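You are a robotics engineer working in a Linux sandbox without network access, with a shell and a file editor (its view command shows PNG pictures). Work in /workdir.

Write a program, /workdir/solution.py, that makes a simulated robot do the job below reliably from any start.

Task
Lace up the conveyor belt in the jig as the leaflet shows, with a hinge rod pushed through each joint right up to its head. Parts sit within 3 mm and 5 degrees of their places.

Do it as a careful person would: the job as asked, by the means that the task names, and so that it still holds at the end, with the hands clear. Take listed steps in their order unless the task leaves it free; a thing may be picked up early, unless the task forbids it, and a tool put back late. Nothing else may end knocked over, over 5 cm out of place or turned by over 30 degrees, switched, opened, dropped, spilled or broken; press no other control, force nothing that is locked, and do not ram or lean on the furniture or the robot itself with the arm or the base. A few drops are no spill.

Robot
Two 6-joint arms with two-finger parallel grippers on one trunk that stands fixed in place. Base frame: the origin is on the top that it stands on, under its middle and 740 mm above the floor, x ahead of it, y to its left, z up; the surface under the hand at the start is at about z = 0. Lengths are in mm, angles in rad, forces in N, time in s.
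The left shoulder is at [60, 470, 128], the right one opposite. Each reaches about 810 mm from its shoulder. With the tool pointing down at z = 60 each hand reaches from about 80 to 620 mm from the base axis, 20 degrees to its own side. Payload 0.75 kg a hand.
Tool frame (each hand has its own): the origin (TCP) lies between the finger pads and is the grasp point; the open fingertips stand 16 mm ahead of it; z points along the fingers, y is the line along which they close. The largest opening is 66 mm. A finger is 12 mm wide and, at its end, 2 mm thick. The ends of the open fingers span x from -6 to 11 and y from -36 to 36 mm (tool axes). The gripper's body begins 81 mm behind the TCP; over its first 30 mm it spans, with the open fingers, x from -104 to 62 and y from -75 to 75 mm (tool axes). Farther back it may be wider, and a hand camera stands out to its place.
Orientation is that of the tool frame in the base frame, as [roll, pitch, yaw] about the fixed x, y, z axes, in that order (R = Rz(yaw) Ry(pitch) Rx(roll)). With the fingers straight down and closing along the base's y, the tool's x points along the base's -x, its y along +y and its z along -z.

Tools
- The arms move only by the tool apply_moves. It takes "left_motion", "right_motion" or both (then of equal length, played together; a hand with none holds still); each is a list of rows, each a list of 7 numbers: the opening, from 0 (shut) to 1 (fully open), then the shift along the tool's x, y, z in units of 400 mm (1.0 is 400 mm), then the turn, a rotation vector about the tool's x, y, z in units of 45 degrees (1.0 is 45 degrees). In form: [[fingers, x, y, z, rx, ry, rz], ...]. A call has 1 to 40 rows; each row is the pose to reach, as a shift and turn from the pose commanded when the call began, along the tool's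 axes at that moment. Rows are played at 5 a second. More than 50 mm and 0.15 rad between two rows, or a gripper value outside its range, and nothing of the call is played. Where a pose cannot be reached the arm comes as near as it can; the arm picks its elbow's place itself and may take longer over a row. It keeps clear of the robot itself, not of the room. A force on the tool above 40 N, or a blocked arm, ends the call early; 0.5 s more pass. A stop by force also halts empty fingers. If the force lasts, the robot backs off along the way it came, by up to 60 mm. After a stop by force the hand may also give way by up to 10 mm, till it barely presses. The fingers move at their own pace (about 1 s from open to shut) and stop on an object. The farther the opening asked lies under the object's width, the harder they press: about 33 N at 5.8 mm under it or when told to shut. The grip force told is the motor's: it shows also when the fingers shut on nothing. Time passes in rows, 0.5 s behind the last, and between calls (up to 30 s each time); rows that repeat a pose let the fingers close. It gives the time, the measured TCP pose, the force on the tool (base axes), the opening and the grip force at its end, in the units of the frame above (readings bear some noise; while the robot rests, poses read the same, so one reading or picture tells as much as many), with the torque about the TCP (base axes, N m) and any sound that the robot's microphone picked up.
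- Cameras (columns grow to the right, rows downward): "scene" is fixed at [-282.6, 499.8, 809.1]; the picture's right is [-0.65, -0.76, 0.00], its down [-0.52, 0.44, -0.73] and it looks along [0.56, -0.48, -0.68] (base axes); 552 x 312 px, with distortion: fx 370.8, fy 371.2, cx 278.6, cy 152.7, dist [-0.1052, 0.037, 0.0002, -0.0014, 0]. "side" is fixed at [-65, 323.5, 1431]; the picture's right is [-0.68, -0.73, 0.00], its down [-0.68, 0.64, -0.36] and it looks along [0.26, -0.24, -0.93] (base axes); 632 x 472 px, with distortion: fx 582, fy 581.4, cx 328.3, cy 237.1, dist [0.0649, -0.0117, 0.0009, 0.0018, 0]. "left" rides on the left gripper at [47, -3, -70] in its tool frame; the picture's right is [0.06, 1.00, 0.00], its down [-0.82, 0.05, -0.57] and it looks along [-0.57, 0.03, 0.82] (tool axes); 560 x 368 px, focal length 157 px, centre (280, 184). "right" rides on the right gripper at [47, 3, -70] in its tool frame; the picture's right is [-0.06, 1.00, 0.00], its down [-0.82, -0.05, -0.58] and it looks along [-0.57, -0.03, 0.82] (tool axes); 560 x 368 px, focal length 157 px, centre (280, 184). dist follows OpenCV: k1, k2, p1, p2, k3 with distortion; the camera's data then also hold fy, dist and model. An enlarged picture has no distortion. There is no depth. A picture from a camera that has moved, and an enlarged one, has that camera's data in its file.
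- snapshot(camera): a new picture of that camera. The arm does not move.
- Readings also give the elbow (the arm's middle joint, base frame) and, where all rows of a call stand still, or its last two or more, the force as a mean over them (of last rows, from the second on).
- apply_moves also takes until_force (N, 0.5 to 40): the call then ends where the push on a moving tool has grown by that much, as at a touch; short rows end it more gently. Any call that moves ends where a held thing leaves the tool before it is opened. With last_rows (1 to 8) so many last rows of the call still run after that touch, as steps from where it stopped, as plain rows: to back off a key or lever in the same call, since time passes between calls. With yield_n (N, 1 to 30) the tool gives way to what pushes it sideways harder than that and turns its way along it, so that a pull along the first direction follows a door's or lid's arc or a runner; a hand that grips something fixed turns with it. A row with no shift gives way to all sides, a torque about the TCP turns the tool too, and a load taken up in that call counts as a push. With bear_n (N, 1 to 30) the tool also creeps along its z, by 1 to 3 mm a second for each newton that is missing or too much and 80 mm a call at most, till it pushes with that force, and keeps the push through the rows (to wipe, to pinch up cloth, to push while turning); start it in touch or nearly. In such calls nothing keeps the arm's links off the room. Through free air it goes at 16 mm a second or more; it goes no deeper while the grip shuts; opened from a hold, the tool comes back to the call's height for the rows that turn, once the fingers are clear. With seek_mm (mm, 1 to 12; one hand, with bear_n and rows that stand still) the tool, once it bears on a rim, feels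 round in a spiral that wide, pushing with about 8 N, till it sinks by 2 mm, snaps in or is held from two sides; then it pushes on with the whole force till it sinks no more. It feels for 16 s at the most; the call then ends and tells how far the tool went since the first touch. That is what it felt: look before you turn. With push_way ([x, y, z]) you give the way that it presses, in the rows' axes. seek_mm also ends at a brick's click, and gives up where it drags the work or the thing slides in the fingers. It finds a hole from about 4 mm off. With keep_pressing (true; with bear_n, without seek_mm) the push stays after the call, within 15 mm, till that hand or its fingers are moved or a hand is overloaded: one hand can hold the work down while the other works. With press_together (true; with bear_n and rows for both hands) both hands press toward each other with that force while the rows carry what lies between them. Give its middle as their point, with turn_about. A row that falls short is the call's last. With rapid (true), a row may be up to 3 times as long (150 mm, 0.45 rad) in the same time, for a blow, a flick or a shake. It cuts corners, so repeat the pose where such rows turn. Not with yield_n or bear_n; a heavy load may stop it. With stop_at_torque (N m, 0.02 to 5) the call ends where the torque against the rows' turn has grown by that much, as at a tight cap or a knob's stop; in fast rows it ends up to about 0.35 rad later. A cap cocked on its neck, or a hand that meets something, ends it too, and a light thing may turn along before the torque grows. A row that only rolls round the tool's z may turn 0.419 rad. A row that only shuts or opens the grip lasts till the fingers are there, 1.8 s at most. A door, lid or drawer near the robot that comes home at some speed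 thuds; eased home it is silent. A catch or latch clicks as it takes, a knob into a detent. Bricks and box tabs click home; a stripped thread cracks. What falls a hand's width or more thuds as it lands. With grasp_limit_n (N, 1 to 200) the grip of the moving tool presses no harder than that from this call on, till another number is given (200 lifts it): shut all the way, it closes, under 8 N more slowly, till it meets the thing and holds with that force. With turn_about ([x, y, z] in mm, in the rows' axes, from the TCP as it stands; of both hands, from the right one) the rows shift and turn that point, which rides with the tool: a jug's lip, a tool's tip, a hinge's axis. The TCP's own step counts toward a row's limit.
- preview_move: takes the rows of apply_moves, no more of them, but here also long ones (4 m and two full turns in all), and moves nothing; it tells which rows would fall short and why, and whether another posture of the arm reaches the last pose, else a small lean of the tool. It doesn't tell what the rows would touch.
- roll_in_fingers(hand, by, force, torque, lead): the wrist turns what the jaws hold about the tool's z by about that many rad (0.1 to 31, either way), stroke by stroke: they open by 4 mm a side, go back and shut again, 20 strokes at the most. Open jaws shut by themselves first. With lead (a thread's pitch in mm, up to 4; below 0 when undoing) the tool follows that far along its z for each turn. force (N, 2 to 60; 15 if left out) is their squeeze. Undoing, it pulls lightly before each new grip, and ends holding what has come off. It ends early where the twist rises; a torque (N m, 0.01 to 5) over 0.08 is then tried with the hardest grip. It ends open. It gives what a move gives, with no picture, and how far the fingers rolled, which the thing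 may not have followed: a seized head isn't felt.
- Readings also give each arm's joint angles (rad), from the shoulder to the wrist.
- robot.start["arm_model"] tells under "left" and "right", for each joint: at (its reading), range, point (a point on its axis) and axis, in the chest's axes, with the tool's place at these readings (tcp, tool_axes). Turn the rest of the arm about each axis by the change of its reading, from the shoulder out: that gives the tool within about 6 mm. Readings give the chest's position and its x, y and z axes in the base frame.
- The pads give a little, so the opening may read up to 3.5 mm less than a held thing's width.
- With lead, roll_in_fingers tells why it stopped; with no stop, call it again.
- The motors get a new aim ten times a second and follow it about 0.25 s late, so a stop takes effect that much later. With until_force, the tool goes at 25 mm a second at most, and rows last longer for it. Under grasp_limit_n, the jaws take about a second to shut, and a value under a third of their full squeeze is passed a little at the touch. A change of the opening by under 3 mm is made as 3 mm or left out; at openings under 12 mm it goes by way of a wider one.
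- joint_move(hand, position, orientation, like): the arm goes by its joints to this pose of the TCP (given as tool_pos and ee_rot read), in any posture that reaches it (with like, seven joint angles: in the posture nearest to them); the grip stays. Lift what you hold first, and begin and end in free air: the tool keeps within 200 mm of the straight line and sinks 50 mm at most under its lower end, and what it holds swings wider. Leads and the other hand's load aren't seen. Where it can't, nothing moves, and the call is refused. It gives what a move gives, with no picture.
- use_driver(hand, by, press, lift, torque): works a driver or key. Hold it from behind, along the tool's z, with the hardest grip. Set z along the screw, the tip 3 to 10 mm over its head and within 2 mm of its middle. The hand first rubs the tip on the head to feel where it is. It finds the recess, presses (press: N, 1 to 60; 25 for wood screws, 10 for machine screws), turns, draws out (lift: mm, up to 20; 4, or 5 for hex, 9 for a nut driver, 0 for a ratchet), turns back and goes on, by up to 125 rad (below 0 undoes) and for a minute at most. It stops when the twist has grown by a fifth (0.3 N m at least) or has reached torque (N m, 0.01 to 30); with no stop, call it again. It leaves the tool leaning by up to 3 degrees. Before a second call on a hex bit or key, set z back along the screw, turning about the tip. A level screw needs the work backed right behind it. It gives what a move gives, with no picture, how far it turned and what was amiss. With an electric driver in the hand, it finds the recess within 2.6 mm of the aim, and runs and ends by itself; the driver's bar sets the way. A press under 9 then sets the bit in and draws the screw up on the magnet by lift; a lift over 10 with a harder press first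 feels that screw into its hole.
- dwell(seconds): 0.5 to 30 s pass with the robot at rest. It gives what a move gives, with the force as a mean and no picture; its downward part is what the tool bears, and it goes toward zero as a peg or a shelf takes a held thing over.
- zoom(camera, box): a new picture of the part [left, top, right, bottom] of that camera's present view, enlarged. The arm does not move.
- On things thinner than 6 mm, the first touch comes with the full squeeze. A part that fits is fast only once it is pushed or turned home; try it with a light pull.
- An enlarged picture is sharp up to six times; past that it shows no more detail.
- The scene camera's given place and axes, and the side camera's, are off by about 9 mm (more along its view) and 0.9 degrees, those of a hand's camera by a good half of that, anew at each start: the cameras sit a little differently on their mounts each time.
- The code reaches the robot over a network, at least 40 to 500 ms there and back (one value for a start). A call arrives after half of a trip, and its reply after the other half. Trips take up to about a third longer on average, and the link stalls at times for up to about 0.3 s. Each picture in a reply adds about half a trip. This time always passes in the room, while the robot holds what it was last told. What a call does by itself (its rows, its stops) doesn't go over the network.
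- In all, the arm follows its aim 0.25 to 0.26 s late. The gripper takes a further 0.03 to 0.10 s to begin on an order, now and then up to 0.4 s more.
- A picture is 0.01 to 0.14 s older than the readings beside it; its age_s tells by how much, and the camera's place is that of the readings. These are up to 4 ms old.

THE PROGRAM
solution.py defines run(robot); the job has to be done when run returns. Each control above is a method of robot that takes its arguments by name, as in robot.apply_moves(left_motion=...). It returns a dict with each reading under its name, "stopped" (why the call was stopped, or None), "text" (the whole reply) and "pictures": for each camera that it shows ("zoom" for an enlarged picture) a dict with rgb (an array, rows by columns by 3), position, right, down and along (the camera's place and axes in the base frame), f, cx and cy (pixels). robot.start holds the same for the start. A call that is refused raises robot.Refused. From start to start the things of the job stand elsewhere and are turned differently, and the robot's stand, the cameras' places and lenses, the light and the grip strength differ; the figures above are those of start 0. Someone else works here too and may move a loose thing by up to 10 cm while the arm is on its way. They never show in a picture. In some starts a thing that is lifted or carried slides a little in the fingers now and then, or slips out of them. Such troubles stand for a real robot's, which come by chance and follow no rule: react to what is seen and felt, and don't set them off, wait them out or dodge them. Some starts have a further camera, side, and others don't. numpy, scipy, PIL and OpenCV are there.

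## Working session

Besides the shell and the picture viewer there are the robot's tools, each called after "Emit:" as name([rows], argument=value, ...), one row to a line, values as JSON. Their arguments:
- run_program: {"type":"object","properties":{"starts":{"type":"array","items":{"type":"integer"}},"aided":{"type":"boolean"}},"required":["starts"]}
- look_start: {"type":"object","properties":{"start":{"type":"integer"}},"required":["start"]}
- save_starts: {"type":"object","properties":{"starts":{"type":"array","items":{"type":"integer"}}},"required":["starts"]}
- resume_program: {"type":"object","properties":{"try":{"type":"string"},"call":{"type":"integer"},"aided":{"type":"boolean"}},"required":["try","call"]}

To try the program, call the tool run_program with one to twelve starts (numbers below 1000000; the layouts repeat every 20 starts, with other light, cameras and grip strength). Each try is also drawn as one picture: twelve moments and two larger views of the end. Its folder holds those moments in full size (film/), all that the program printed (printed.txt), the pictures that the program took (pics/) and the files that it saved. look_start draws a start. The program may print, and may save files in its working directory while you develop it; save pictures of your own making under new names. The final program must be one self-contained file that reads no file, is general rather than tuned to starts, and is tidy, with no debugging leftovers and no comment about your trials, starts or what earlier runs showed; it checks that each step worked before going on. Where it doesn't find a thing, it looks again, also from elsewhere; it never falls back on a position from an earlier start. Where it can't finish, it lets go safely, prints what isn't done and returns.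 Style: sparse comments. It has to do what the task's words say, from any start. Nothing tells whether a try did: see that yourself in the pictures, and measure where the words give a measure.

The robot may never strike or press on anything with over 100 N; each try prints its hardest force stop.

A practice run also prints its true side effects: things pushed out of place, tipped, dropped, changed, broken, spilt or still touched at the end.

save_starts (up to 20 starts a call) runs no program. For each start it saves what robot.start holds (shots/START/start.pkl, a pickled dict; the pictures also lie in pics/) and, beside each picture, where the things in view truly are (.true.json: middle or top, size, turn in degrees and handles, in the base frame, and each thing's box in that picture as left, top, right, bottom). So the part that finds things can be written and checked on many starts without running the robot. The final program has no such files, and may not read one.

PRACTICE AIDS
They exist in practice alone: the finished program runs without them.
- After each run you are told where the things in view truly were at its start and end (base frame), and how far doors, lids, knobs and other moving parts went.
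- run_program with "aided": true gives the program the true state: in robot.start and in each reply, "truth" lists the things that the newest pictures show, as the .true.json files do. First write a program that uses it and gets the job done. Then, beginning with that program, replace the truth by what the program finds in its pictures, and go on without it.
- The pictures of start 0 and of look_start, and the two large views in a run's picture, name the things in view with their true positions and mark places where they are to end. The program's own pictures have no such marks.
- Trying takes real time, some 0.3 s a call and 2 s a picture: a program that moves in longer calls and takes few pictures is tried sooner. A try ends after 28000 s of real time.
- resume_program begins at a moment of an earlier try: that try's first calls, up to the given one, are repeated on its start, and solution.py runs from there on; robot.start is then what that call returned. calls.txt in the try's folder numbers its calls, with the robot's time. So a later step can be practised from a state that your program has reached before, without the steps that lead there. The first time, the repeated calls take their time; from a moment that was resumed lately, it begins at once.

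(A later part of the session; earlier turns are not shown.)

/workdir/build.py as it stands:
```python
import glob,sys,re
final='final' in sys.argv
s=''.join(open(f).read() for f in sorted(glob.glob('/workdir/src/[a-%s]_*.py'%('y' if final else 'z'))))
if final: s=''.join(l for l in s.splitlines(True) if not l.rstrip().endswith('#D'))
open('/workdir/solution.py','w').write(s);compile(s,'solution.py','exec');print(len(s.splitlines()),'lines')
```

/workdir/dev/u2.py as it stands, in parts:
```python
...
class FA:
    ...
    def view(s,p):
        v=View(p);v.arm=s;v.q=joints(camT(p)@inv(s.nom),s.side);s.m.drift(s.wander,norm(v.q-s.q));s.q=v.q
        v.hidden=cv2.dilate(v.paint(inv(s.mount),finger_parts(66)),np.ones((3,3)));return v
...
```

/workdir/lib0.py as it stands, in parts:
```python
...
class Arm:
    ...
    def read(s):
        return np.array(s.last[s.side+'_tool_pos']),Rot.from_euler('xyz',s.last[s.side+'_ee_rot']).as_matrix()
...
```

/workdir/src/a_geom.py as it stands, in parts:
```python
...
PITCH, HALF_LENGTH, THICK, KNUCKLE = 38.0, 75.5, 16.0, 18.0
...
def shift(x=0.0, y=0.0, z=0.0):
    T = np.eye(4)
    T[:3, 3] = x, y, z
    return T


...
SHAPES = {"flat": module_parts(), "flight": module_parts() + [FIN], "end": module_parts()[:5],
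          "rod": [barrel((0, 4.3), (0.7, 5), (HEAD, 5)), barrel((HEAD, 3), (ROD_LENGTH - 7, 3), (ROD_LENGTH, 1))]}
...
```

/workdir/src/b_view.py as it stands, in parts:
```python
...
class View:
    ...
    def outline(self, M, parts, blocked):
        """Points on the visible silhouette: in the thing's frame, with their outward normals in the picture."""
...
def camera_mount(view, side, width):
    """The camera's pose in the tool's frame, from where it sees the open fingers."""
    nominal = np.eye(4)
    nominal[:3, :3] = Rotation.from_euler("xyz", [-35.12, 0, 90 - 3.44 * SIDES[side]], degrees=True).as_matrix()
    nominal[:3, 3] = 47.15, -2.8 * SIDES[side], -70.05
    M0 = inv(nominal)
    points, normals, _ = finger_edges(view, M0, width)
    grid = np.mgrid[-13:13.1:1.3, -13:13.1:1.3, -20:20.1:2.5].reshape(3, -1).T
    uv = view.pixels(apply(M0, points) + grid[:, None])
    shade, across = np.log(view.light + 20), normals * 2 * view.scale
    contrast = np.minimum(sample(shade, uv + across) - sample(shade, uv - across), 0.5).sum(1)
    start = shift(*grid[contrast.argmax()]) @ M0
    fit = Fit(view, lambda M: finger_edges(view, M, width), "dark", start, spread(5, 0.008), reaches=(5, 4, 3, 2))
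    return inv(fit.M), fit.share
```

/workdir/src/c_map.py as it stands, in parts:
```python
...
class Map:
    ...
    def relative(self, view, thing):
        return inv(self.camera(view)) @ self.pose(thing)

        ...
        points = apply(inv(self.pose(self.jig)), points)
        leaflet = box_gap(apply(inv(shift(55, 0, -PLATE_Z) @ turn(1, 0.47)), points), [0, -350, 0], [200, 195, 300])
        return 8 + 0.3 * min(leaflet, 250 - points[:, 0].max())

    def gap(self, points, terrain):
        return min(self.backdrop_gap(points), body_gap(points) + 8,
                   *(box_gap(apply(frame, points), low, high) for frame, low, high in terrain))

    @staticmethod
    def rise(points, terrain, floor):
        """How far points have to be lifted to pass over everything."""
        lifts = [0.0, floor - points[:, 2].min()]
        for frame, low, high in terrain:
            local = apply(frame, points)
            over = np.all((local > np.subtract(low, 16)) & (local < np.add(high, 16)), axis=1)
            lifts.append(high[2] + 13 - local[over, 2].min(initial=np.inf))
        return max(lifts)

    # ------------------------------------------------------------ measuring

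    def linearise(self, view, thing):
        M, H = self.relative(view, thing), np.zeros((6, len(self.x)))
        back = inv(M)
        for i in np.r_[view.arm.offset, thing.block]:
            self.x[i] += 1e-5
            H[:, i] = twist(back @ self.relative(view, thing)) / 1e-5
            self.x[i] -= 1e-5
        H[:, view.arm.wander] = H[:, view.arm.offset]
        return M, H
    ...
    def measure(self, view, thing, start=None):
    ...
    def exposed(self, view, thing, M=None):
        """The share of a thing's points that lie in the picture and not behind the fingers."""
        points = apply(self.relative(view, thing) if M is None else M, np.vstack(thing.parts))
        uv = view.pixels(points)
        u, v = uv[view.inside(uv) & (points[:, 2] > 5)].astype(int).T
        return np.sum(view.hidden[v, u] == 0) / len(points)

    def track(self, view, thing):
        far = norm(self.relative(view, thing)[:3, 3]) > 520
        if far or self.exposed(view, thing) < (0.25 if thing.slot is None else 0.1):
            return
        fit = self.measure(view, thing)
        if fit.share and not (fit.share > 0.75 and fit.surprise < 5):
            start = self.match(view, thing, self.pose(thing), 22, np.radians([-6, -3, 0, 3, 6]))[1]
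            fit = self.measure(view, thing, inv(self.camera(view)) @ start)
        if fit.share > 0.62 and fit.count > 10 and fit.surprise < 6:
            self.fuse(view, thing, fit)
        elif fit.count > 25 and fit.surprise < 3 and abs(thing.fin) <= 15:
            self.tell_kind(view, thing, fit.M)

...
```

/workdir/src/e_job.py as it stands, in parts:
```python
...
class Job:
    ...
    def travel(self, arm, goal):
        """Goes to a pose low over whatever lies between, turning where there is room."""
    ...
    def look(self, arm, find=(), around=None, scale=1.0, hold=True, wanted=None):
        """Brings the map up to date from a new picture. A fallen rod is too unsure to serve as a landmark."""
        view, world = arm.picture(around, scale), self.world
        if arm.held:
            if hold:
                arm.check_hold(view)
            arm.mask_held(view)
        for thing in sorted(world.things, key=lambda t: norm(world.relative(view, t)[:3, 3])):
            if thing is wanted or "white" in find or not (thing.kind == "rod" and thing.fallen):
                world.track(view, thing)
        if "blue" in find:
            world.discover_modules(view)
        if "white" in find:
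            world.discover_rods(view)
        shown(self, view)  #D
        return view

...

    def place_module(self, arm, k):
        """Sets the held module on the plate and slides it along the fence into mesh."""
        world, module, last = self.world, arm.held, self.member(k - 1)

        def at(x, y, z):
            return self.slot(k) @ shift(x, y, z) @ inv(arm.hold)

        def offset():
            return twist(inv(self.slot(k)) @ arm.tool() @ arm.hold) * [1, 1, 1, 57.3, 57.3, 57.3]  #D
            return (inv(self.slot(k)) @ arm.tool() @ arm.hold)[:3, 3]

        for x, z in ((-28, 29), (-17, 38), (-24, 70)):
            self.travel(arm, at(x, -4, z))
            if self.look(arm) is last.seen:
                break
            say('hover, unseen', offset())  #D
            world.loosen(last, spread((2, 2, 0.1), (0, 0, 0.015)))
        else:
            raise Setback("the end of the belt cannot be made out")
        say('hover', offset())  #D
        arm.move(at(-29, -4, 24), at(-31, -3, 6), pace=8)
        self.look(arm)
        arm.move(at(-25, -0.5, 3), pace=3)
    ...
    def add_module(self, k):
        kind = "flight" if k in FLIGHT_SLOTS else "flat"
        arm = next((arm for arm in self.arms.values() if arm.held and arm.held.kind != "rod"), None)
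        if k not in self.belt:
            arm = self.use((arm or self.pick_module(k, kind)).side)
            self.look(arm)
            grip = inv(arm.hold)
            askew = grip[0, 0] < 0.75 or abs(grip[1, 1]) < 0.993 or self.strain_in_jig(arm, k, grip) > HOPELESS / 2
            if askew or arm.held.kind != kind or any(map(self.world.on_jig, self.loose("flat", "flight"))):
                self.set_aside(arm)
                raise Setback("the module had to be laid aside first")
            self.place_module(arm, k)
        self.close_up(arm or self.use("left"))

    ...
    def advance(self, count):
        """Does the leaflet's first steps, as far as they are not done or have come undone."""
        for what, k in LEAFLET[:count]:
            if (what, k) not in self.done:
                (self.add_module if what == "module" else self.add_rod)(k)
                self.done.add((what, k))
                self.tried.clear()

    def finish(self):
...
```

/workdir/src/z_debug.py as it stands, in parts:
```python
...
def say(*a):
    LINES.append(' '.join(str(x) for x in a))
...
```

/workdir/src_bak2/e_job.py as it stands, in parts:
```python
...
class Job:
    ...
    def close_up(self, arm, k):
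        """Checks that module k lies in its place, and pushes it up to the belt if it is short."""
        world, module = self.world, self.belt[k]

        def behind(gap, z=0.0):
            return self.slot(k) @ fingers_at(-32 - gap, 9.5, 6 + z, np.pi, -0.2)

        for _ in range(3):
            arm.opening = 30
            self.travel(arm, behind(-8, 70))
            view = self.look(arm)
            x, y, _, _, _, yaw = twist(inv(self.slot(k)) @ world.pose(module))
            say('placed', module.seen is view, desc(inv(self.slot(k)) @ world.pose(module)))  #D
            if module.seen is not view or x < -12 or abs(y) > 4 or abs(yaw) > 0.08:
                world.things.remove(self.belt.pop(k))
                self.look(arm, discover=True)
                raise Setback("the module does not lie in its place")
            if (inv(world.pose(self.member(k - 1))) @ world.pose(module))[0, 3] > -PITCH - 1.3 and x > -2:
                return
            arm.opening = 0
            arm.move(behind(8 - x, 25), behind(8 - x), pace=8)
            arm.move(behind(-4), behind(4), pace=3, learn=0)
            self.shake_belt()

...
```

View /tmp/cal.png

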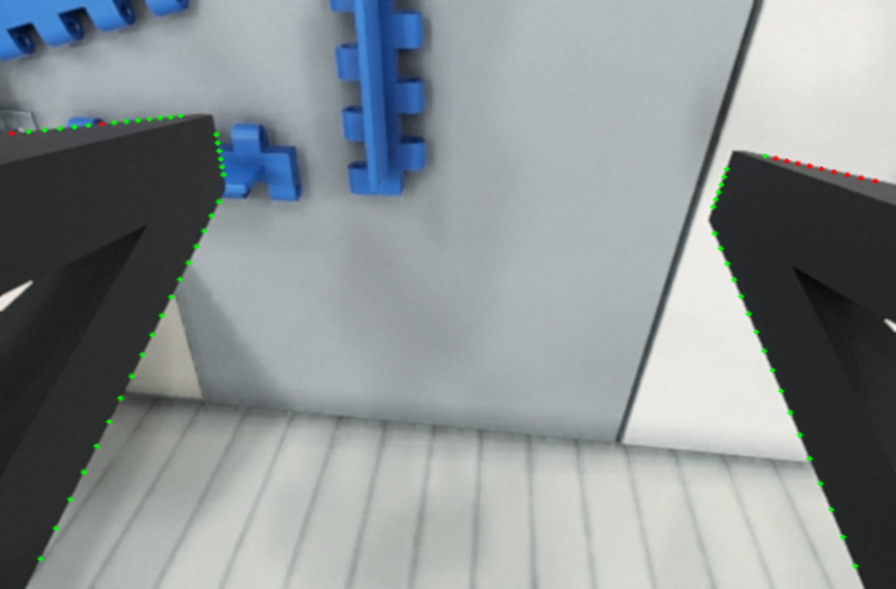

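```bash
cd /workdir; export OPENBLAS_NUM_THREADS=1; python - <<'E'
import re
def sub(f,a,b):
    s=open(f).read(); assert s.count(a)==1,(f,a,s.count(a)); open(f,'w').write(s.replace(a,b))
sub('src/b_view.py','-20:20.1:2.5','-27.5:27.6:2.5')
sub('src/c_map.py','''    def track(self, view, thing):
        far = norm(self.relative(view, thing)[:3, 3]) > 520
        if far or self.exposed(view, thing) < (0.25 if thing.slot is None else 0.1):
            return
        fit = self.measure(view, thing)
''','''    def in_sight(self, view, thing):
        near = norm(self.relative(view, thing)[:3, 3]) < 520
        return near and self.exposed(view, thing) >= (0.25 if thing.slot is None else 0.1)

    def track(self, view, thing):
        fit = self.measure(view, thing)
''')
sub('src/e_job.py','''            if thing is wanted or "white" in find or not (thing.kind == "rod" and thing.fallen):
                world.track(view, thing)
''','''            unsure = thing.kind == "rod" and thing.fallen and "white" not in find
            if thing is wanted and thing.slot is not None or (thing is wanted or not unsure) and world.in_sight(view, thing):
                world.track(view, thing)
''')
E
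grep -n "track(\|wanted" src/*.py; sed -n 298,322p src/e_job.py
```

```text
src/c_map.py:230:    def track(self, view, thing):
src/e_job.py:69:    def look(self, arm, find=(), around=None, scale=1.0, hold=True, wanted=None):
src/e_job.py:78:            if thing is wanted and thing.slot is not None or (thing is wanted or not unsure) and world.in_sight(view, thing):
src/e_job.py:79:                world.track(view, thing)
src/e_job.py:147:        view = self.look(arm, find=("blue",) * (kind != "rod"), wanted=thing)

    def behind_belt(self, arm, T, x, z=0.0):
        """Tool pose whose shut fingers touch the back of a last module at T, once it has moved on by x."""
        grip = min((knuckle_grip(y, lean) for y, lean in product(KNUCKLE_COSTS, (15, 8, 0))),
                   key=lambda grip: self.strain_in_jig(arm, len(self.belt), grip) + 0.1 * abs(grip[1, 3]))
        return T @ shift(x - 11, 0, 2 + z) @ grip

    def sight_last(self, arm):
        last = self.belt[len(self.belt)]
        for x, z in ((8, 70), (-7, 95), (-22, 120)):
            arm.opening = 32
            self.travel(arm, self.behind_belt(arm, self.slot(last.slot), x, z))
            if self.look(arm) is last.seen:
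                return True
            self.world.loosen(last, spread((5, 3, 0), (0, 0, 0.05)))
        return False

    def shove(self, arm, T, gap):
        """Pushes the last module, which stands so far short of T, a little past there."""
        arm.opening = 0
        arm.move(*(self.behind_belt(arm, T, -gap - 7, z) for z in (25, 0)), pace=8)
        arm.move(self.behind_belt(arm, T, 9), pace=3, learn=0)
        say('shove', (inv(self.behind_belt(arm, T, 0)) @ arm.tool())[:3, 3], REPLIES[-1][2][arm.side + '_ft_force'])  #D
        arm.move(self.behind_belt(arm, T, -4), pace=4, learn=0)
```

```bash
cd /workdir; export OPENBLAS_NUM_THREADS=1; python - <<'E'
def sub(f,a,b):
    s=open(f).read(); assert s.count(a)==1,(f,a,s.count(a)); open(f,'w').write(s.replace(a,b))
sub('src/e_job.py','''            if thing is wanted and thing.slot is not None or (thing is wanted or not unsure) and world.in_sight(view, thing):
''','''            if thing is wanted or not unsure and world.in_sight(view, thing):
''')
sub('src/e_job.py','''    def place_module(self, arm, k):
''','''    @staticmethod
    def lookouts(arm, view):
        """Places over a slot from which the belt's end shows past the held module, which may hide much of it."""
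        def merit(place):
            M = inv(arm.mount) @ arm.hold @ inv(shift(*place)) @ shift(PITCH)
            points, _, weights = view.outline(M, SHAPES["end"], view.hidden)
            return min(weights[points[:, 0] < 0].sum(), 60) - 0.1 * abs(place[0] + 28)

        for y, z in ((-4, 29), (-4, 42), (50, 35), (-4, 70)):
            yield max(((x, y, z) for x in range(-52, 0, 4)), key=merit)

    def place_module(self, arm, k, view):
''')
sub('src/e_job.py','''        for x, z in ((-28, 29), (-17, 38), (-24, 70)):
            self.travel(arm, at(x, -4, z))
            if self.look(arm) is last.seen:
''','''        for place in self.lookouts(arm, view):
            self.travel(arm, at(*place))
            say('lookout', place)  #D
            if self.look(arm, wanted=last) is last.seen:
''')
sub('src/e_job.py','''            self.look(arm)
            grip = inv(arm.hold)
''','''            view = self.look(arm)
            grip = inv(arm.hold)
''')
sub('src/e_job.py','self.place_module(arm, k)','self.place_module(arm, k, view)')
sub('src/e_job.py','''                self.done.add((what, k))
                self.tried.clear()
''','''                self.done.add((what, k))
        self.tried.clear()
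''')
E
python build.py; cat sm.sh
```

```text
1663 lines
#!/bin/bash
# summary of runs: sm.sh 019
for d in /workdir/runs/$1_start*; do echo "== $(basename $d): $(tail -1 $d/printed.txt | cut -c1-100)"; grep -E "^(SETBACK|REVERSED|REAIM|DROP|STOP|found|aside|Trace|[A-Za-z]*Error)" $d/log.txt | grep -v "slipped out" | cut -c1-100 | uniq -c | head -${2:-16}
echo "   slides:$(grep -E '^(seen|slide [-0-9])' $d/log.txt | awk '/^seen/{printf " "; next} {printf "|"}') joints: $(grep -c '^joint' $d/log.txt) sticks: $(awk '/^in /&&$5<$2-5{printf "%s ",$2}' $d/log.txt) gaps: $(grep '^gap' $d/log.txt | awk '{if($2>12)printf "L ";else printf "%.1f ", $2}') $(grep ^stretch $d/log.txt | cut -c1-14)"; done
```

Emit:
run_program(starts=[165,110])

```text
start 165: the program ran to its end; ended at 631 s after 364 calls; force stops 0; side effects: none; picture: runs/047_start165/film.png
truly, at the start (base frame, mm): flight module middle [379.0, 362.0, 26.0], turned 3.0 degrees; hinge rod middle [288.0, -431.0, 25.0], turned 20.0 degrees; flat belt module middle [208.0, 236.0, 8.0], turned -81.0 degrees; hinge rod middle [322.0, -418.0, 25.0], turned -160.0 degrees; flat belt module middle [127.0, 51.0, 8.0], turned 83.0 degrees; hinge rod middle [355.0, -406.0, 25.0], turned -160.0 degrees; flight module middle [444.0, 225.0, 26.0], turned -88.0 degrees; hinge rod middle [388.0, -394.0, 25.0], turned -160.0 degrees; flat belt module middle [343.0, 165.0, 8.0], turned -73.0 degrees; hinge rod middle [421.0, -382.0, 25.0], turned -160.0 degrees; rod rack middle [355.0, -407.0, 13.0], turned -70.0 degrees; probe chart middle [584.0, -855.0, 133.0], turned -90.0 degrees
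truly, at the end (base frame, mm): flight module middle [367.0, 6.0, 54.0], turned 90.0 degrees; hinge rod middle [311.0, 2.0, 35.0], turned 0.0 degrees; flat belt module middle [329.0, 6.0, 36.0], turned -90.0 degrees; hinge rod middle [272.0, 3.0, 35.0], turned 179.0 degrees; flat belt module middle [215.0, 6.0, 36.0], turned 89.0 degrees; hinge rod middle [234.0, 3.0, 35.0], turned 179.0 degrees; flight module middle [253.0, 6.0, 54.0], turned -91.0 degrees; hinge rod middle [386.0, 2.0, 36.0], turned 180.0 degrees; flat belt module middle [292.0, 6.0, 36.0], turned -91.0 degrees; hinge rod middle [348.0, 3.0, 35.0], turned 179.0 degrees; rod rack middle [349.0, -409.0, 13.0], turned -70.0 degrees
The belt is laced.

start 110: the program ran to its end; ended at 634 s after 376 calls; force stops 0; side effects: none; picture: runs/047_start110/film.png
truly, at the start (base frame, mm): flight module middle [347.0, 328.0, 26.0], turned 20.0 degrees; hinge rod middle [247.0, -470.0, 25.0], turned 18.0 degrees; flat belt module middle [38.0, 119.0, 8.0], turned -158.0 degrees; hinge rod middle [282.0, -459.0, 25.0], turned -162.0 degrees; flat belt module middle [181.0, 142.0, 8.0], turned -92.0 degrees; hinge rod middle [315.0, -448.0, 25.0], turned -162.0 degrees; flight module middle [341.0, 180.0, 26.0], turned -89.0 degrees; hinge rod middle [348.0, -438.0, 25.0], turned -162.0 degrees; flat belt module middle [260.0, 157.0, 8.0], turned -91.0 degrees; hinge rod middle [382.0, -427.0, 25.0], turned -162.0 degrees; rod rack middle [315.0, -449.0, 13.0], turned -72.0 degrees; leaflet middle [489.0, -75.0, 133.0], turned -90.0 degrees; family tray lid middle [205.0, 745.0, 14.0], turned 0.0 degrees
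truly, at the end (base frame, mm): flight module middle [267.0, -44.0, 54.0], turned 90.0 degrees; hinge rod middle [286.0, -48.0, 36.0], turned 0.0 degrees; flat belt module middle [230.0, -45.0, 36.0], turned -90.0 degrees; hinge rod middle [248.0, -47.0, 35.0], turned 180.0 degrees; flat belt module middle [192.0, -44.0, 36.0], turned -90.0 degrees; hinge rod middle [211.0, -48.0, 35.0], turned 180.0 degrees; flight module middle [155.0, -44.0, 54.0], turned -90.0 degrees; hinge rod middle [173.0, -47.0, 35.0], turned 180.0 degrees; flat belt module middle [117.0, -44.0, 36.0], turned -90.0 degrees; hinge rod middle [136.0, -47.0, 35.0], turned 180.0 degrees; rod rack middle [312.0, -449.0, 13.0], turned -73.0 degrees; leaflet middle [489.0, -75.0, 133.0], turned -90.0 degrees; family tray lid middle [205.0, 745.0, 14.0], turned 0.0 degrees
The belt is laced.
```

```bash
cd /workdir; ./sm.sh 047; grep -A3 "^lookout" runs/047_start165/log.txt | cut -c1-160; grep -A2 "^lookout" runs/047_start110/log.txt | cut -c1-160; cp -r src src_bak10; python build.py final; cp solution.py final_v4.py; grep -n "say(\|shown(\|#D\|LOG\|SHOTS\|FITS\|MARKS" solution.py; awk 'length>120' solution.py | wc -l
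```

```text
== 047_start110: The belt is laced.
   slides: | | | | | joints: 13 sticks: 81  gaps: L 0.6 L 0.5 L 0.3 L 0.0 L 0.0 -0.2 0.1 0.1 1.3 -0.2 0.2  stretch -0.1
== 047_start165: The belt is laced.
   slides: | | | | | joints: 16 sticks:  gaps: L 0.3 L 0.0 L 0.1 L 0.3 L 0.3 0.1 0.4 0.4 0.3 0.2  stretch 0.3
lookout (-24, -4, 29)
hold 0.76 n 199 [-0.1  0.1 -0.1 -0.   0.1 -0. ] w 17.5
  [12] call 31 l end0:0.78/46/s0.7 flat:0.98/58/s1.1 flat:0.97/33/s0.5
hover [-21.9  -0.8  29.6   0.4  -0.5   0.5]
--
lookout (-20, -4, 29)
hold 0.80 n 245 [-0.  -0.1 -0.   0.1  0.1 -0. ] w 17.5
  [30] call 96 l flight1:0.80/33/s1.2 flat:1.00/44/s1.3 flat:0.96/36/s0.9
hover [-21.2  -2.3  22.7   1.    0.2   0. ]
--
lookout (-16, -4, 29)
hold 0.90 n 292 [-0.  -0.   0.   0.1  0.3  0. ] w 17.5
  [48] call 162 l flat2:0.79/35/s0.7 flat:0.97/48/s1.1
hover [-19.6  -3.5  28.2   0.4   0.3  -0.1]
--
lookout (-28, -4, 29)
hold 0.74 n 190 [ 0.2  0.1 -0.3  0.1  1.2  0.1] w 17.8
  [56] call 185 l flat3:0.87/8/s0.3 flat:0.89/41/s0.7
hover, unseen [-29.5  -0.9  27.8   0.7   1.4   0.4]
--
lookout (-36, -4, 42)
hold 0.78 n 208 [ 0.  -0.1  0.1  0.  -0.   0. ] w 17.8
  [57] call 187 l flat3:0.85/16/s0.5 flat:0.94/41/s0.5
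hover [-35.5  -6.2  40.2   0.3   0.    0. ]
--
lookout (-12, -4, 29)
hold 0.90 n 294 [-0.  0. -0. -0.  0.  0.] w 17.5
  [65] call 210 l flight4:0.75/35/s1.2 flight4*:0.60/22/s0.6
hover, unseen [-12.5  -3.8  27.9   0.2   0.1   0. ]
--
lookout (-16, -4, 42)
hold 0.90 n 312 [ 0. -0. -0. -0. -0. -0.] w 17.5
  [66] call 212 l flight4:0.79/34/s2.5
hover [-14.2  -3.7  37.6   1.4   0.    1.4]
lookout (-28, -4, 29)
hold 0.86 n 292 [-0.1 -0.  -0.   0.   0.1  0. ] w 17.7
  [12] call 31 l end0:0.79/75/s1.5 flat:0.99/53/s1.5 flat:1.00/73/s0.5
--
lookout (-28, -4, 29)
hold 0.93 n 331 [ 0.  -0.   0.   0.1  0.1  0. ] w 17.3
  [30] call 97 l flight1:0.86/88/s0.5 flat:1.00/87/s0.9
--
lookout (-28, -4, 29)
hold 0.92 n 353 [ 0.1  0.  -0.1  0.  -0.1 -0. ] w 17.3
  [48] call 164 l flat2:0.76/73/s0.6
--
lookout (-28, -4, 29)
hold 0.86 n 347 [ 0.1 -0.  -0.  -0.  -0.2  0. ] w 17.7
  [56] call 187 l flat3:0.74/43/s0.5 flat3*:0.20/7/s1.1
--
lookout (-28, -4, 42)
hold 0.87 n 317 [-0. -0. -0.  0. -0. -0.] w 17.7
  [57] call 189 l flat3:0.82/48/s0.8
--
lookout (-24, -4, 29)
hold 0.80 n 325 [ 0.1  0.  -0.1  0.  -0.  -0. ] w 17.3
  [65] call 212 l flight4:0.88/23/s0.2
1576 lines
0
```

Emit:
run_program(starts=[174,175,176,177,178,179,180,181,182,183,184,185])

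```text
start 174: the program ran to its end; ended at 604 s after 367 calls; force stops 0; side effects: none; picture: runs/048_start174/film.png
truly, at the start (base frame, mm): flight module middle [241.0, 364.0, 26.0], turned 21.0 degrees; hinge rod middle [228.0, -395.0, 25.0], turned -31.0 degrees; flat belt module middle [135.0, 183.0, 8.0], turned -89.0 degrees; hinge rod middle [259.0, -413.0, 25.0], turned 149.0 degrees; flat belt module middle [220.0, 181.0, 8.0], turned -93.0 degrees; hinge rod middle [289.0, -431.0, 25.0], turned 149.0 degrees; flight module middle [498.0, 263.0, 26.0], turned 131.0 degrees; hinge rod middle [319.0, -449.0, 25.0], turned 149.0 degrees; flat belt module middle [319.0, 115.0, 8.0], turned -95.0 degrees; hinge rod middle [349.0, -467.0, 25.0], turned 149.0 degrees; rod rack middle [288.0, -431.0, 13.0], turned -121.0 degrees; family tray lid middle [305.0, 745.0, 14.0], turned 0.0 degrees
truly, at the end (base frame, mm): flight module middle [367.0, -44.0, 54.0], turned -90.0 degrees; hinge rod middle [236.0, -47.0, 35.0], turned -1.0 degrees; flat belt module middle [329.0, -44.0, 36.0], turned -90.0 degrees; hinge rod middle [273.0, -47.0, 35.0], turned 179.0 degrees; flat belt module middle [292.0, -44.0, 36.0], turned -91.0 degrees; hinge rod middle [310.0, -47.0, 35.0], turned 179.0 degrees; flight module middle [254.0, -44.0, 54.0], turned 89.0 degrees; hinge rod middle [348.0, -47.0, 35.0], turned 179.0 degrees; flat belt module middle [217.0, -44.0, 36.0], turned -91.0 degrees; hinge rod middle [386.0, -48.0, 36.0], turned -180.0 degrees; rod rack middle [286.0, -430.0, 13.0], turned -121.0 degrees; family tray lid middle [305.0, 745.0, 14.0], turned 0.0 degrees
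The belt is laced.

start 175: the program ran to its end; ended at 642 s after 373 calls; force stops 0; side effects: none; picture: runs/048_start175/film.png
truly, at the start (base frame, mm): flight module middle [276.0, 372.0, 26.0], turned 175.0 degrees; hinge rod middle [288.0, -291.0, 25.0], turned -35.0 degrees; flat belt module middle [118.0, 113.0, 8.0], turned -5.0 degrees; hinge rod middle [318.0, -312.0, 25.0], turned 145.0 degrees; flat belt module middle [267.0, 138.0, 8.0], turned -84.0 degrees; hinge rod middle [347.0, -332.0, 25.0], turned 145.0 degrees; flight module middle [408.0, 346.0, 26.0], turned 94.0 degrees; hinge rod middle [375.0, -352.0, 25.0], turned 145.0 degrees; flat belt module middle [351.0, 152.0, 8.0], turned -92.0 degrees; hinge rod middle [404.0, -373.0, 25.0], turned 145.0 degrees; rod rack middle [346.0, -332.0, 13.0], turned -125.0 degrees; family tray lid middle [305.0, 745.0, 14.0], turned 0.0 degrees
truly, at the end (base frame, mm): flight module middle [368.0, -44.0, 54.0], turned 90.0 degrees; hinge rod middle [311.0, -47.0, 35.0], turned 0.0 degrees; flat belt module middle [330.0, -44.0, 36.0], turned 90.0 degrees; hinge rod middle [273.0, -47.0, 35.0], turned 180.0 degrees; flat belt module middle [292.0, -44.0, 36.0], turned -90.0 degrees; hinge rod middle [235.0, -47.0, 35.0], turned 179.0 degrees; flight module middle [254.0, -44.0, 54.0], turned 89.0 degrees; hinge rod middle [386.0, -48.0, 36.0], turned 180.0 degrees; flat belt module middle [216.0, -44.0, 36.0], turned -91.0 degrees; hinge rod middle [348.0, -48.0, 35.0], turned 180.0 degrees; rod rack middle [346.0, -333.0, 13.0], turned -125.0 degrees; family tray lid middle [305.0, 745.0, 14.0], turned 0.0 degrees
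Setback: the part is no longer where it was
The belt is laced.

start 176: the program ran to its end; ended at 647 s after 390 calls; force stops 0; side effects: none; picture: runs/048_start176/film.png
truly, at the start (base frame, mm): flight module middle [295.0, 365.0, 26.0], turned 80.0 degrees; hinge rod middle [208.0, -402.0, 25.0], turned 28.0 degrees; flat belt module middle [115.0, 175.0, 8.0], turned 36.0 degrees; hinge rod middle [240.0, -384.0, 25.0], turned -152.0 degrees; flat belt module middle [269.0, 173.0, 8.0], turned -88.0 degrees; hinge rod middle [271.0, -368.0, 25.0], turned -152.0 degrees; flight module middle [493.0, 259.0, 26.0], turned 134.0 degrees; hinge rod middle [302.0, -351.0, 25.0], turned -152.0 degrees; flat belt module middle [363.0, 118.0, 8.0], turned -94.0 degrees; hinge rod middle [333.0, -335.0, 25.0], turned -152.0 degrees; rod rack middle [271.0, -369.0, 13.0], turned -62.0 degrees; family tray lid middle [305.0, 745.0, 14.0], turned 0.0 degrees; leaflet middle [582.0, -89.0, 133.0], turned -90.0 degrees
truly, at the end (base frame, mm): flight module middle [367.0, -44.0, 54.0], turned -91.0 degrees; hinge rod middle [235.0, -47.0, 35.0], turned -1.0 degrees; flat belt module middle [329.0, -44.0, 36.0], turned 89.0 degrees; hinge rod middle [272.0, -47.0, 35.0], turned 179.0 degrees; flat belt module middle [291.0, -44.0, 36.0], turned -91.0 degrees; hinge rod middle [310.0, -47.0, 35.0], turned 179.0 degrees; flight module middle [254.0, -44.0, 54.0], turned -91.0 degrees; hinge rod middle [348.0, -47.0, 35.0], turned 179.0 degrees; flat belt module middle [216.0, -44.0, 36.0], turned -91.0 degrees; hinge rod middle [386.0, -48.0, 36.0], turned 180.0 degrees; rod rack middle [266.0, -371.0, 13.0], turned -63.0 degrees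; family tray lid middle [305.0, 745.0, 14.0], turned 0.0 degrees; leaflet middle [582.0, -89.0, 133.0], turned -90.0 degrees
Setback: the part is no longer where it was
The belt is laced.

start 177: the program ran to its end; ended at 618 s after 378 calls; force stops 0; side effects: none; picture: runs/048_start177/film.png
truly, at the start (base frame, mm): flight module middle [208.0, 374.0, 26.0], turned -161.0 degrees; hinge rod middle [308.0, -260.0, 25.0], turned 8.0 degrees; flat belt module middle [98.0, 131.0, 8.0], turned 159.0 degrees; hinge rod middle [344.0, -255.0, 25.0], turned -172.0 degrees; flat belt module middle [288.0, 228.0, 8.0], turned -62.0 degrees; hinge rod middle [379.0, -250.0, 25.0], turned -172.0 degrees; flight module middle [614.0, 245.0, 26.0], turned -2.0 degrees; hinge rod middle [413.0, -245.0, 25.0], turned -172.0 degrees; flat belt module middle [398.0, 160.0, 8.0], turned -89.0 degrees; hinge rod middle [448.0, -240.0, 25.0], turned -172.0 degrees; rod rack middle [378.0, -251.0, 13.0], turned -82.0 degrees; family tray lid middle [355.0, 795.0, 14.0], turned 0.0 degrees
truly, at the end (base frame, mm): flight module middle [417.0, 6.0, 54.0], turned 89.0 degrees; hinge rod middle [360.0, 3.0, 35.0], turned -1.0 degrees; flat belt module middle [342.0, 6.0, 36.0], turned -91.0 degrees; hinge rod middle [323.0, 3.0, 35.0], turned 179.0 degrees; flat belt module middle [379.0, 6.0, 36.0], turned -91.0 degrees; hinge rod middle [285.0, 3.0, 35.0], turned 179.0 degrees; flight module middle [304.0, 6.0, 54.0], turned 89.0 degrees; hinge rod middle [398.0, 3.0, 35.0], turned 179.0 degrees; flat belt module middle [267.0, 6.0, 36.0], turned -91.0 degrees; hinge rod middle [436.0, 2.0, 36.0], turned 180.0 degrees; rod rack middle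 [373.0, -252.0, 13.0], turned -82.0 degrees
Setback: the part is no longer where it was
The belt is laced.

start 178: the program ran to its end; ended at 760 s after 362 calls; force stops 0; side effects: none; picture: runs/048_start178/film.png
truly, at the start (base frame, mm): flight module middle [243.0, 332.0, 26.0], turned 154.0 degrees; hinge rod middle [187.0, -353.0, 25.0], turned 14.0 degrees; flat belt module middle [139.0, 96.0, 8.0], turned -135.0 degrees; hinge rod middle [222.0, -344.0, 25.0], turned -166.0 degrees; flat belt module middle [276.0, 156.0, 8.0], turned -90.0 degrees; hinge rod middle [256.0, -335.0, 25.0], turned -166.0 degrees; flight module middle [455.0, 302.0, 26.0], turned 15.0 degrees; hinge rod middle [290.0, -327.0, 25.0], turned -166.0 degrees; flat belt module middle [367.0, 157.0, 8.0], turned 73.0 degrees; hinge rod middle [324.0, -319.0, 25.0], turned -166.0 degrees; rod rack middle [255.0, -336.0, 13.0], turned -76.0 degrees; family tray lid middle [305.0, 745.0, 14.0], turned 0.0 degrees
truly, at the end (base frame, mm): flight module middle [367.0, -44.0, 54.0], turned -90.0 degrees; hinge rod middle [236.0, -47.0, 35.0], turned 0.0 degrees; flat belt module middle [330.0, -44.0, 36.0], turned -90.0 degrees; hinge rod middle [274.0, -47.0, 35.0], turned -180.0 degrees; flat belt module middle [292.0, -44.0, 36.0], turned -90.0 degrees; hinge rod middle [311.0, -47.0, 35.0], turned 180.0 degrees; flight module middle [255.0, -44.0, 54.0], turned 90.0 degrees; hinge rod middle [349.0, -47.0, 35.0], turned -180.0 degrees; flat belt module middle [217.0, -44.0, 36.0], turned 90.0 degrees; hinge rod middle [386.0, -48.0, 36.0], turned 180.0 degrees; rod rack middle [252.0, -337.0, 13.0], turned -76.0 degrees; family tray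 lid middle [305.0, 745.0, 14.0], turned 0.0 degrees
The belt is laced.

start 179: the program ran to its end; ended at 669 s after 368 calls; force stops 0; side effects: none; picture: runs/048_start179/film.png
truly, at the start (base frame, mm): flight module middle [224.0, 328.0, 26.0], turned 163.0 degrees; hinge rod middle [288.0, -353.0, 25.0], turned 38.0 degrees; flat belt module middle [126.0, 110.0, 8.0], turned 36.0 degrees; hinge rod middle [317.0, -330.0, 25.0], turned -142.0 degrees; flat belt module middle [263.0, 174.0, 8.0], turned -89.0 degrees; hinge rod middle [344.0, -309.0, 25.0], turned -142.0 degrees; flight module middle [557.0, 218.0, 26.0], turned 7.0 degrees; hinge rod middle [372.0, -287.0, 25.0], turned -142.0 degrees; flat belt module middle [379.0, 143.0, 8.0], turned -107.0 degrees; hinge rod middle [400.0, -266.0, 25.0], turned -142.0 degrees; rod rack middle [344.0, -310.0, 13.0], turned -52.0 degrees
truly, at the end (base frame, mm): flight module middle [367.0, -44.0, 54.0], turned 90.0 degrees; hinge rod middle [272.0, -47.0, 35.0], turned 0.0 degrees; flat belt module middle [330.0, -44.0, 36.0], turned 90.0 degrees; hinge rod middle [310.0, -47.0, 35.0], turned 180.0 degrees; flat belt module middle [291.0, -44.0, 36.0], turned -90.0 degrees; hinge rod middle [348.0, -47.0, 35.0], turned -180.0 degrees; flight module middle [252.0, -44.0, 54.0], turned 90.0 degrees; hinge rod middle [386.0, -48.0, 36.0], turned 180.0 degrees; flat belt module middle [215.0, -44.0, 36.0], turned -90.0 degrees; hinge rod middle [233.0, -47.0, 35.0], turned -180.0 degrees; rod rack middle [340.0, -310.0, 13.0], turned -52.0 degrees; family tray lid middle [305.0, 745.0, 14.0], turned 0.0 degrees
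The belt is laced.

start 180: the program ran to its end; ended at 600 s after 369 calls; force stops 0; side effects: none; picture: runs/048_start180/film.png
truly, at the start (base frame, mm): flight module middle [263.0, 316.0, 26.0], turned 25.0 degrees; hinge rod middle [349.0, -331.0, 25.0], turned -29.0 degrees; flat belt module middle [153.0, 104.0, 8.0], turned 46.0 degrees; hinge rod middle [381.0, -349.0, 25.0], turned 151.0 degrees; flat belt module middle [325.0, 160.0, 8.0], turned -77.0 degrees; hinge rod middle [412.0, -366.0, 25.0], turned 151.0 degrees; flight module middle [500.0, 170.0, 26.0], turned -92.0 degrees; hinge rod middle [442.0, -383.0, 25.0], turned 151.0 degrees; flat belt module middle [421.0, 208.0, 8.0], turned -93.0 degrees; hinge rod middle [473.0, -400.0, 25.0], turned 151.0 degrees; rod rack middle [411.0, -366.0, 13.0], turned -119.0 degrees; probe chart middle [634.0, -905.0, 133.0], turned -90.0 degrees
truly, at the end (base frame, mm): flight module middle [417.0, -44.0, 54.0], turned -90.0 degrees; hinge rod middle [360.0, -47.0, 35.0], turned -1.0 degrees; flat belt module middle [379.0, -44.0, 36.0], turned 89.0 degrees; hinge rod middle [322.0, -47.0, 35.0], turned 179.0 degrees; flat belt module middle [341.0, -44.0, 36.0], turned -91.0 degrees; hinge rod middle [285.0, -47.0, 35.0], turned 179.0 degrees; flight module middle [304.0, -44.0, 54.0], turned -91.0 degrees; hinge rod middle [436.0, -48.0, 36.0], turned 180.0 degrees; flat belt module middle [266.0, -44.0, 36.0], turned -91.0 degrees; hinge rod middle [398.0, -47.0, 35.0], turned 179.0 degrees; rod rack middle [407.0, -365.0, 13.0], turned -120.0 degrees; family tray lid middle [355.0, 745.0, 14.0], turned 0.0 degrees
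The belt is laced.

start 181: the program ran to its end; ended at 568 s after 352 calls; force stops 0; side effects: none; picture: runs/048_start181/film.png
truly, at the start (base frame, mm): flight module middle [295.0, 432.0, 26.0], turned -147.0 degrees; hinge rod middle [256.0, -262.0, 25.0], turned -11.0 degrees; flat belt module middle [175.0, 269.0, 8.0], turned 101.0 degrees; hinge rod middle [292.0, -269.0, 25.0], turned 169.0 degrees; flat belt module middle [267.0, 202.0, 8.0], turned -97.0 degrees; hinge rod middle [326.0, -275.0, 25.0], turned 169.0 degrees; flight module middle [450.0, 296.0, 26.0], turned 87.0 degrees; hinge rod middle [361.0, -282.0, 25.0], turned 169.0 degrees; flat belt module middle [357.0, 231.0, 8.0], turned -90.0 degrees; hinge rod middle [395.0, -288.0, 25.0], turned 169.0 degrees; rod rack middle [326.0, -276.0, 13.0], turned -101.0 degrees; probe chart middle [584.0, -855.0, 133.0], turned -90.0 degrees; leaflet middle [568.0, -78.0, 133.0], turned -92.0 degrees; family tray lid middle [305.0, 795.0, 14.0], turned 0.0 degrees
truly, at the end (base frame, mm): flight module middle [367.0, 6.0, 54.0], turned 90.0 degrees; hinge rod middle [309.0, 3.0, 35.0], turned -1.0 degrees; flat belt module middle [328.0, 6.0, 36.0], turned 89.0 degrees; hinge rod middle [272.0, 3.0, 35.0], turned 180.0 degrees; flat belt module middle [291.0, 6.0, 36.0], turned -91.0 degrees; hinge rod middle [233.0, 3.0, 35.0], turned 179.0 degrees; flight module middle [253.0, 6.0, 54.0], turned 89.0 degrees; hinge rod middle [347.0, 3.0, 35.0], turned 180.0 degrees; flat belt module middle [215.0, 6.0, 36.0], turned -91.0 degrees; hinge rod middle [386.0, 2.0, 36.0], turned -180.0 degrees; rod rack middle [322.0, -275.0, 13.0], turned -101.0 degrees
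The belt is laced.

start 182: the program ran to its end; ended at 582 s after 357 calls; force stops 0; side effects: none; picture: runs/048_start182/film.png
truly, at the start (base frame, mm): flight module middle [332.0, 437.0, 26.0], turned 32.0 degrees; hinge rod middle [264.0, -263.0, 25.0], turned -11.0 degrees; flat belt module middle [108.0, 170.0, 8.0], turned 134.0 degrees; hinge rod middle [299.0, -270.0, 25.0], turned 169.0 degrees; flat belt module middle [273.0, 232.0, 8.0], turned -76.0 degrees; hinge rod middle [334.0, -277.0, 25.0], turned 169.0 degrees; flight module middle [500.0, 220.0, 26.0], turned -92.0 degrees; hinge rod middle [368.0, -284.0, 25.0], turned 169.0 degrees; flat belt module middle [393.0, 234.0, 8.0], turned -65.0 degrees; hinge rod middle [402.0, -290.0, 25.0], turned 169.0 degrees; rod rack middle [333.0, -277.0, 13.0], turned -101.0 degrees
truly, at the end (base frame, mm): flight module middle [417.0, 6.0, 54.0], turned 90.0 degrees; hinge rod middle [284.0, 3.0, 35.0], turned -1.0 degrees; flat belt module middle [379.0, 6.0, 36.0], turned -90.0 degrees; hinge rod middle [323.0, 3.0, 35.0], turned 180.0 degrees; flat belt module middle [342.0, 6.0, 36.0], turned -91.0 degrees; hinge rod middle [361.0, 3.0, 35.0], turned 180.0 degrees; flight module middle [304.0, 6.0, 54.0], turned -91.0 degrees; hinge rod middle [398.0, 3.0, 35.0], turned 180.0 degrees; flat belt module middle [266.0, 6.0, 36.0], turned -91.0 degrees; hinge rod middle [436.0, 2.0, 36.0], turned 180.0 degrees; rod rack middle [326.0, -277.0, 13.0], turned -101.0 degrees
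The belt is laced.

start 183: the program ran to its end; ended at 708 s after 395 calls; force stops 0; side effects: none; picture: runs/048_start183/film.png
truly, at the start (base frame, mm): flight module middle [350.0, 436.0, 26.0], turned -27.0 degrees; hinge rod middle [219.0, -227.0, 25.0], turned 11.0 degrees; flat belt module middle [176.0, -65.0, 8.0], turned 179.0 degrees; hinge rod middle [255.0, -219.0, 25.0], turned -169.0 degrees; flat belt module middle [319.0, 283.0, 8.0], turned -68.0 degrees; hinge rod middle [289.0, -213.0, 25.0], turned -169.0 degrees; flight module middle [508.0, 324.0, 26.0], turned -173.0 degrees; hinge rod middle [324.0, -206.0, 25.0], turned -169.0 degrees; flat belt module middle [41.0, 224.0, 8.0], turned -173.0 degrees; hinge rod middle [358.0, -199.0, 25.0], turned -169.0 degrees; rod rack middle [289.0, -213.0, 13.0], turned -79.0 degrees; probe chart middle [534.0, -805.0, 133.0], turned -90.0 degrees
truly, at the end (base frame, mm): flight module middle [317.0, 56.0, 54.0], turned 90.0 degrees; hinge rod middle [222.0, 53.0, 35.0], turned 0.0 degrees; flat belt module middle [165.0, 56.0, 36.0], turned 90.0 degrees; hinge rod middle [260.0, 52.0, 35.0], turned -180.0 degrees; flat belt module middle [241.0, 56.0, 36.0], turned -90.0 degrees; hinge rod middle [184.0, 53.0, 35.0], turned 180.0 degrees; flight module middle [203.0, 56.0, 54.0], turned -90.0 degrees; hinge rod middle [336.0, 52.0, 36.0], turned 180.0 degrees; flat belt module middle [279.0, 55.0, 36.0], turned 90.0 degrees; hinge rod middle [298.0, 53.0, 35.0], turned 180.0 degrees; rod rack middle [289.0, -214.0, 13.0], turned -78.0 degrees
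The belt is laced.

start 184: the program ran to its end; ended at 730 s after 377 calls; force stops 0; side effects: none; picture: runs/048_start184/film.png
truly, at the start (base frame, mm): flight module middle [294.0, 396.0, 26.0], turned 5.0 degrees; hinge rod middle [326.0, -268.0, 25.0], turned -9.0 degrees; flat belt module middle [91.0, 56.0, 8.0], turned -87.0 degrees; hinge rod middle [362.0, -273.0, 25.0], turned 171.0 degrees; flat belt module middle [424.0, -126.0, 8.0], turned -8.0 degrees; hinge rod middle [397.0, -278.0, 25.0], turned 171.0 degrees; flight module middle [556.0, 315.0, 26.0], turned 177.0 degrees; hinge rod middle [432.0, -283.0, 25.0], turned 171.0 degrees; flat belt module middle [285.0, 256.0, 8.0], turned 167.0 degrees; hinge rod middle [466.0, -288.0, 25.0], turned 171.0 degrees; rod rack middle [396.0, -279.0, 13.0], turned -99.0 degrees
truly, at the end (base frame, mm): flight module middle [417.0, 6.0, 54.0], turned -91.0 degrees; hinge rod middle [360.0, 3.0, 35.0], turned -1.0 degrees; flat belt module middle [341.0, 6.0, 36.0], turned 89.0 degrees; hinge rod middle [322.0, 2.0, 35.0], turned 179.0 degrees; flat belt module middle [266.0, 5.0, 36.0], turned -91.0 degrees; hinge rod middle [285.0, 3.0, 35.0], turned 179.0 degrees; flight module middle [304.0, 6.0, 54.0], turned -91.0 degrees; hinge rod middle [436.0, 2.0, 36.0], turned 180.0 degrees; flat belt module middle [379.0, 6.0, 36.0], turned -91.0 degrees; hinge rod middle [398.0, 3.0, 35.0], turned 179.0 degrees; rod rack middle [390.0, -278.0, 13.0], turned -100.0 degrees
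The belt is laced.

start 185: the program ran to its end; ended at 648 s after 355 calls; force stops 0; side effects: none; picture: runs/048_start185/film.png
truly, at the start (base frame, mm): flight module middle [379.0, 362.0, 26.0], turned 3.0 degrees; hinge rod middle [288.0, -431.0, 25.0], turned 20.0 degrees; flat belt module middle [208.0, 236.0, 8.0], turned -81.0 degrees; hinge rod middle [322.0, -418.0, 25.0], turned -160.0 degrees; flat belt module middle [127.0, 51.0, 8.0], turned 83.0 degrees; hinge rod middle [355.0, -406.0, 25.0], turned -160.0 degrees; flight module middle [444.0, 225.0, 26.0], turned -88.0 degrees; hinge rod middle [388.0, -394.0, 25.0], turned -160.0 degrees; flat belt module middle [343.0, 165.0, 8.0], turned -73.0 degrees; hinge rod middle [421.0, -382.0, 25.0], turned -160.0 degrees; rod rack middle [355.0, -407.0, 13.0], turned -70.0 degrees; family tray lid middle [305.0, 795.0, 14.0], turned 0.0 degrees; probe chart middle [584.0, -855.0, 133.0], turned -90.0 degrees
truly, at the end (base frame, mm): flight module middle [367.0, 6.0, 54.0], turned 89.0 degrees; hinge rod middle [310.0, 3.0, 35.0], turned -1.0 degrees; flat belt module middle [329.0, 6.0, 36.0], turned -91.0 degrees; hinge rod middle [272.0, 3.0, 35.0], turned 179.0 degrees; flat belt module middle [215.0, 6.0, 36.0], turned 89.0 degrees; hinge rod middle [233.0, 4.0, 35.0], turned 178.0 degrees; flight module middle [253.0, 6.0, 54.0], turned -91.0 degrees; hinge rod middle [386.0, 2.0, 36.0], turned 180.0 degrees; flat belt module middle [291.0, 6.0, 36.0], turned -91.0 degrees; hinge rod middle [348.0, 3.0, 35.0], turned 179.0 degrees; rod rack middle [352.0, -407.0, 13.0], turned -70.0 degrees
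The belt is laced.
```

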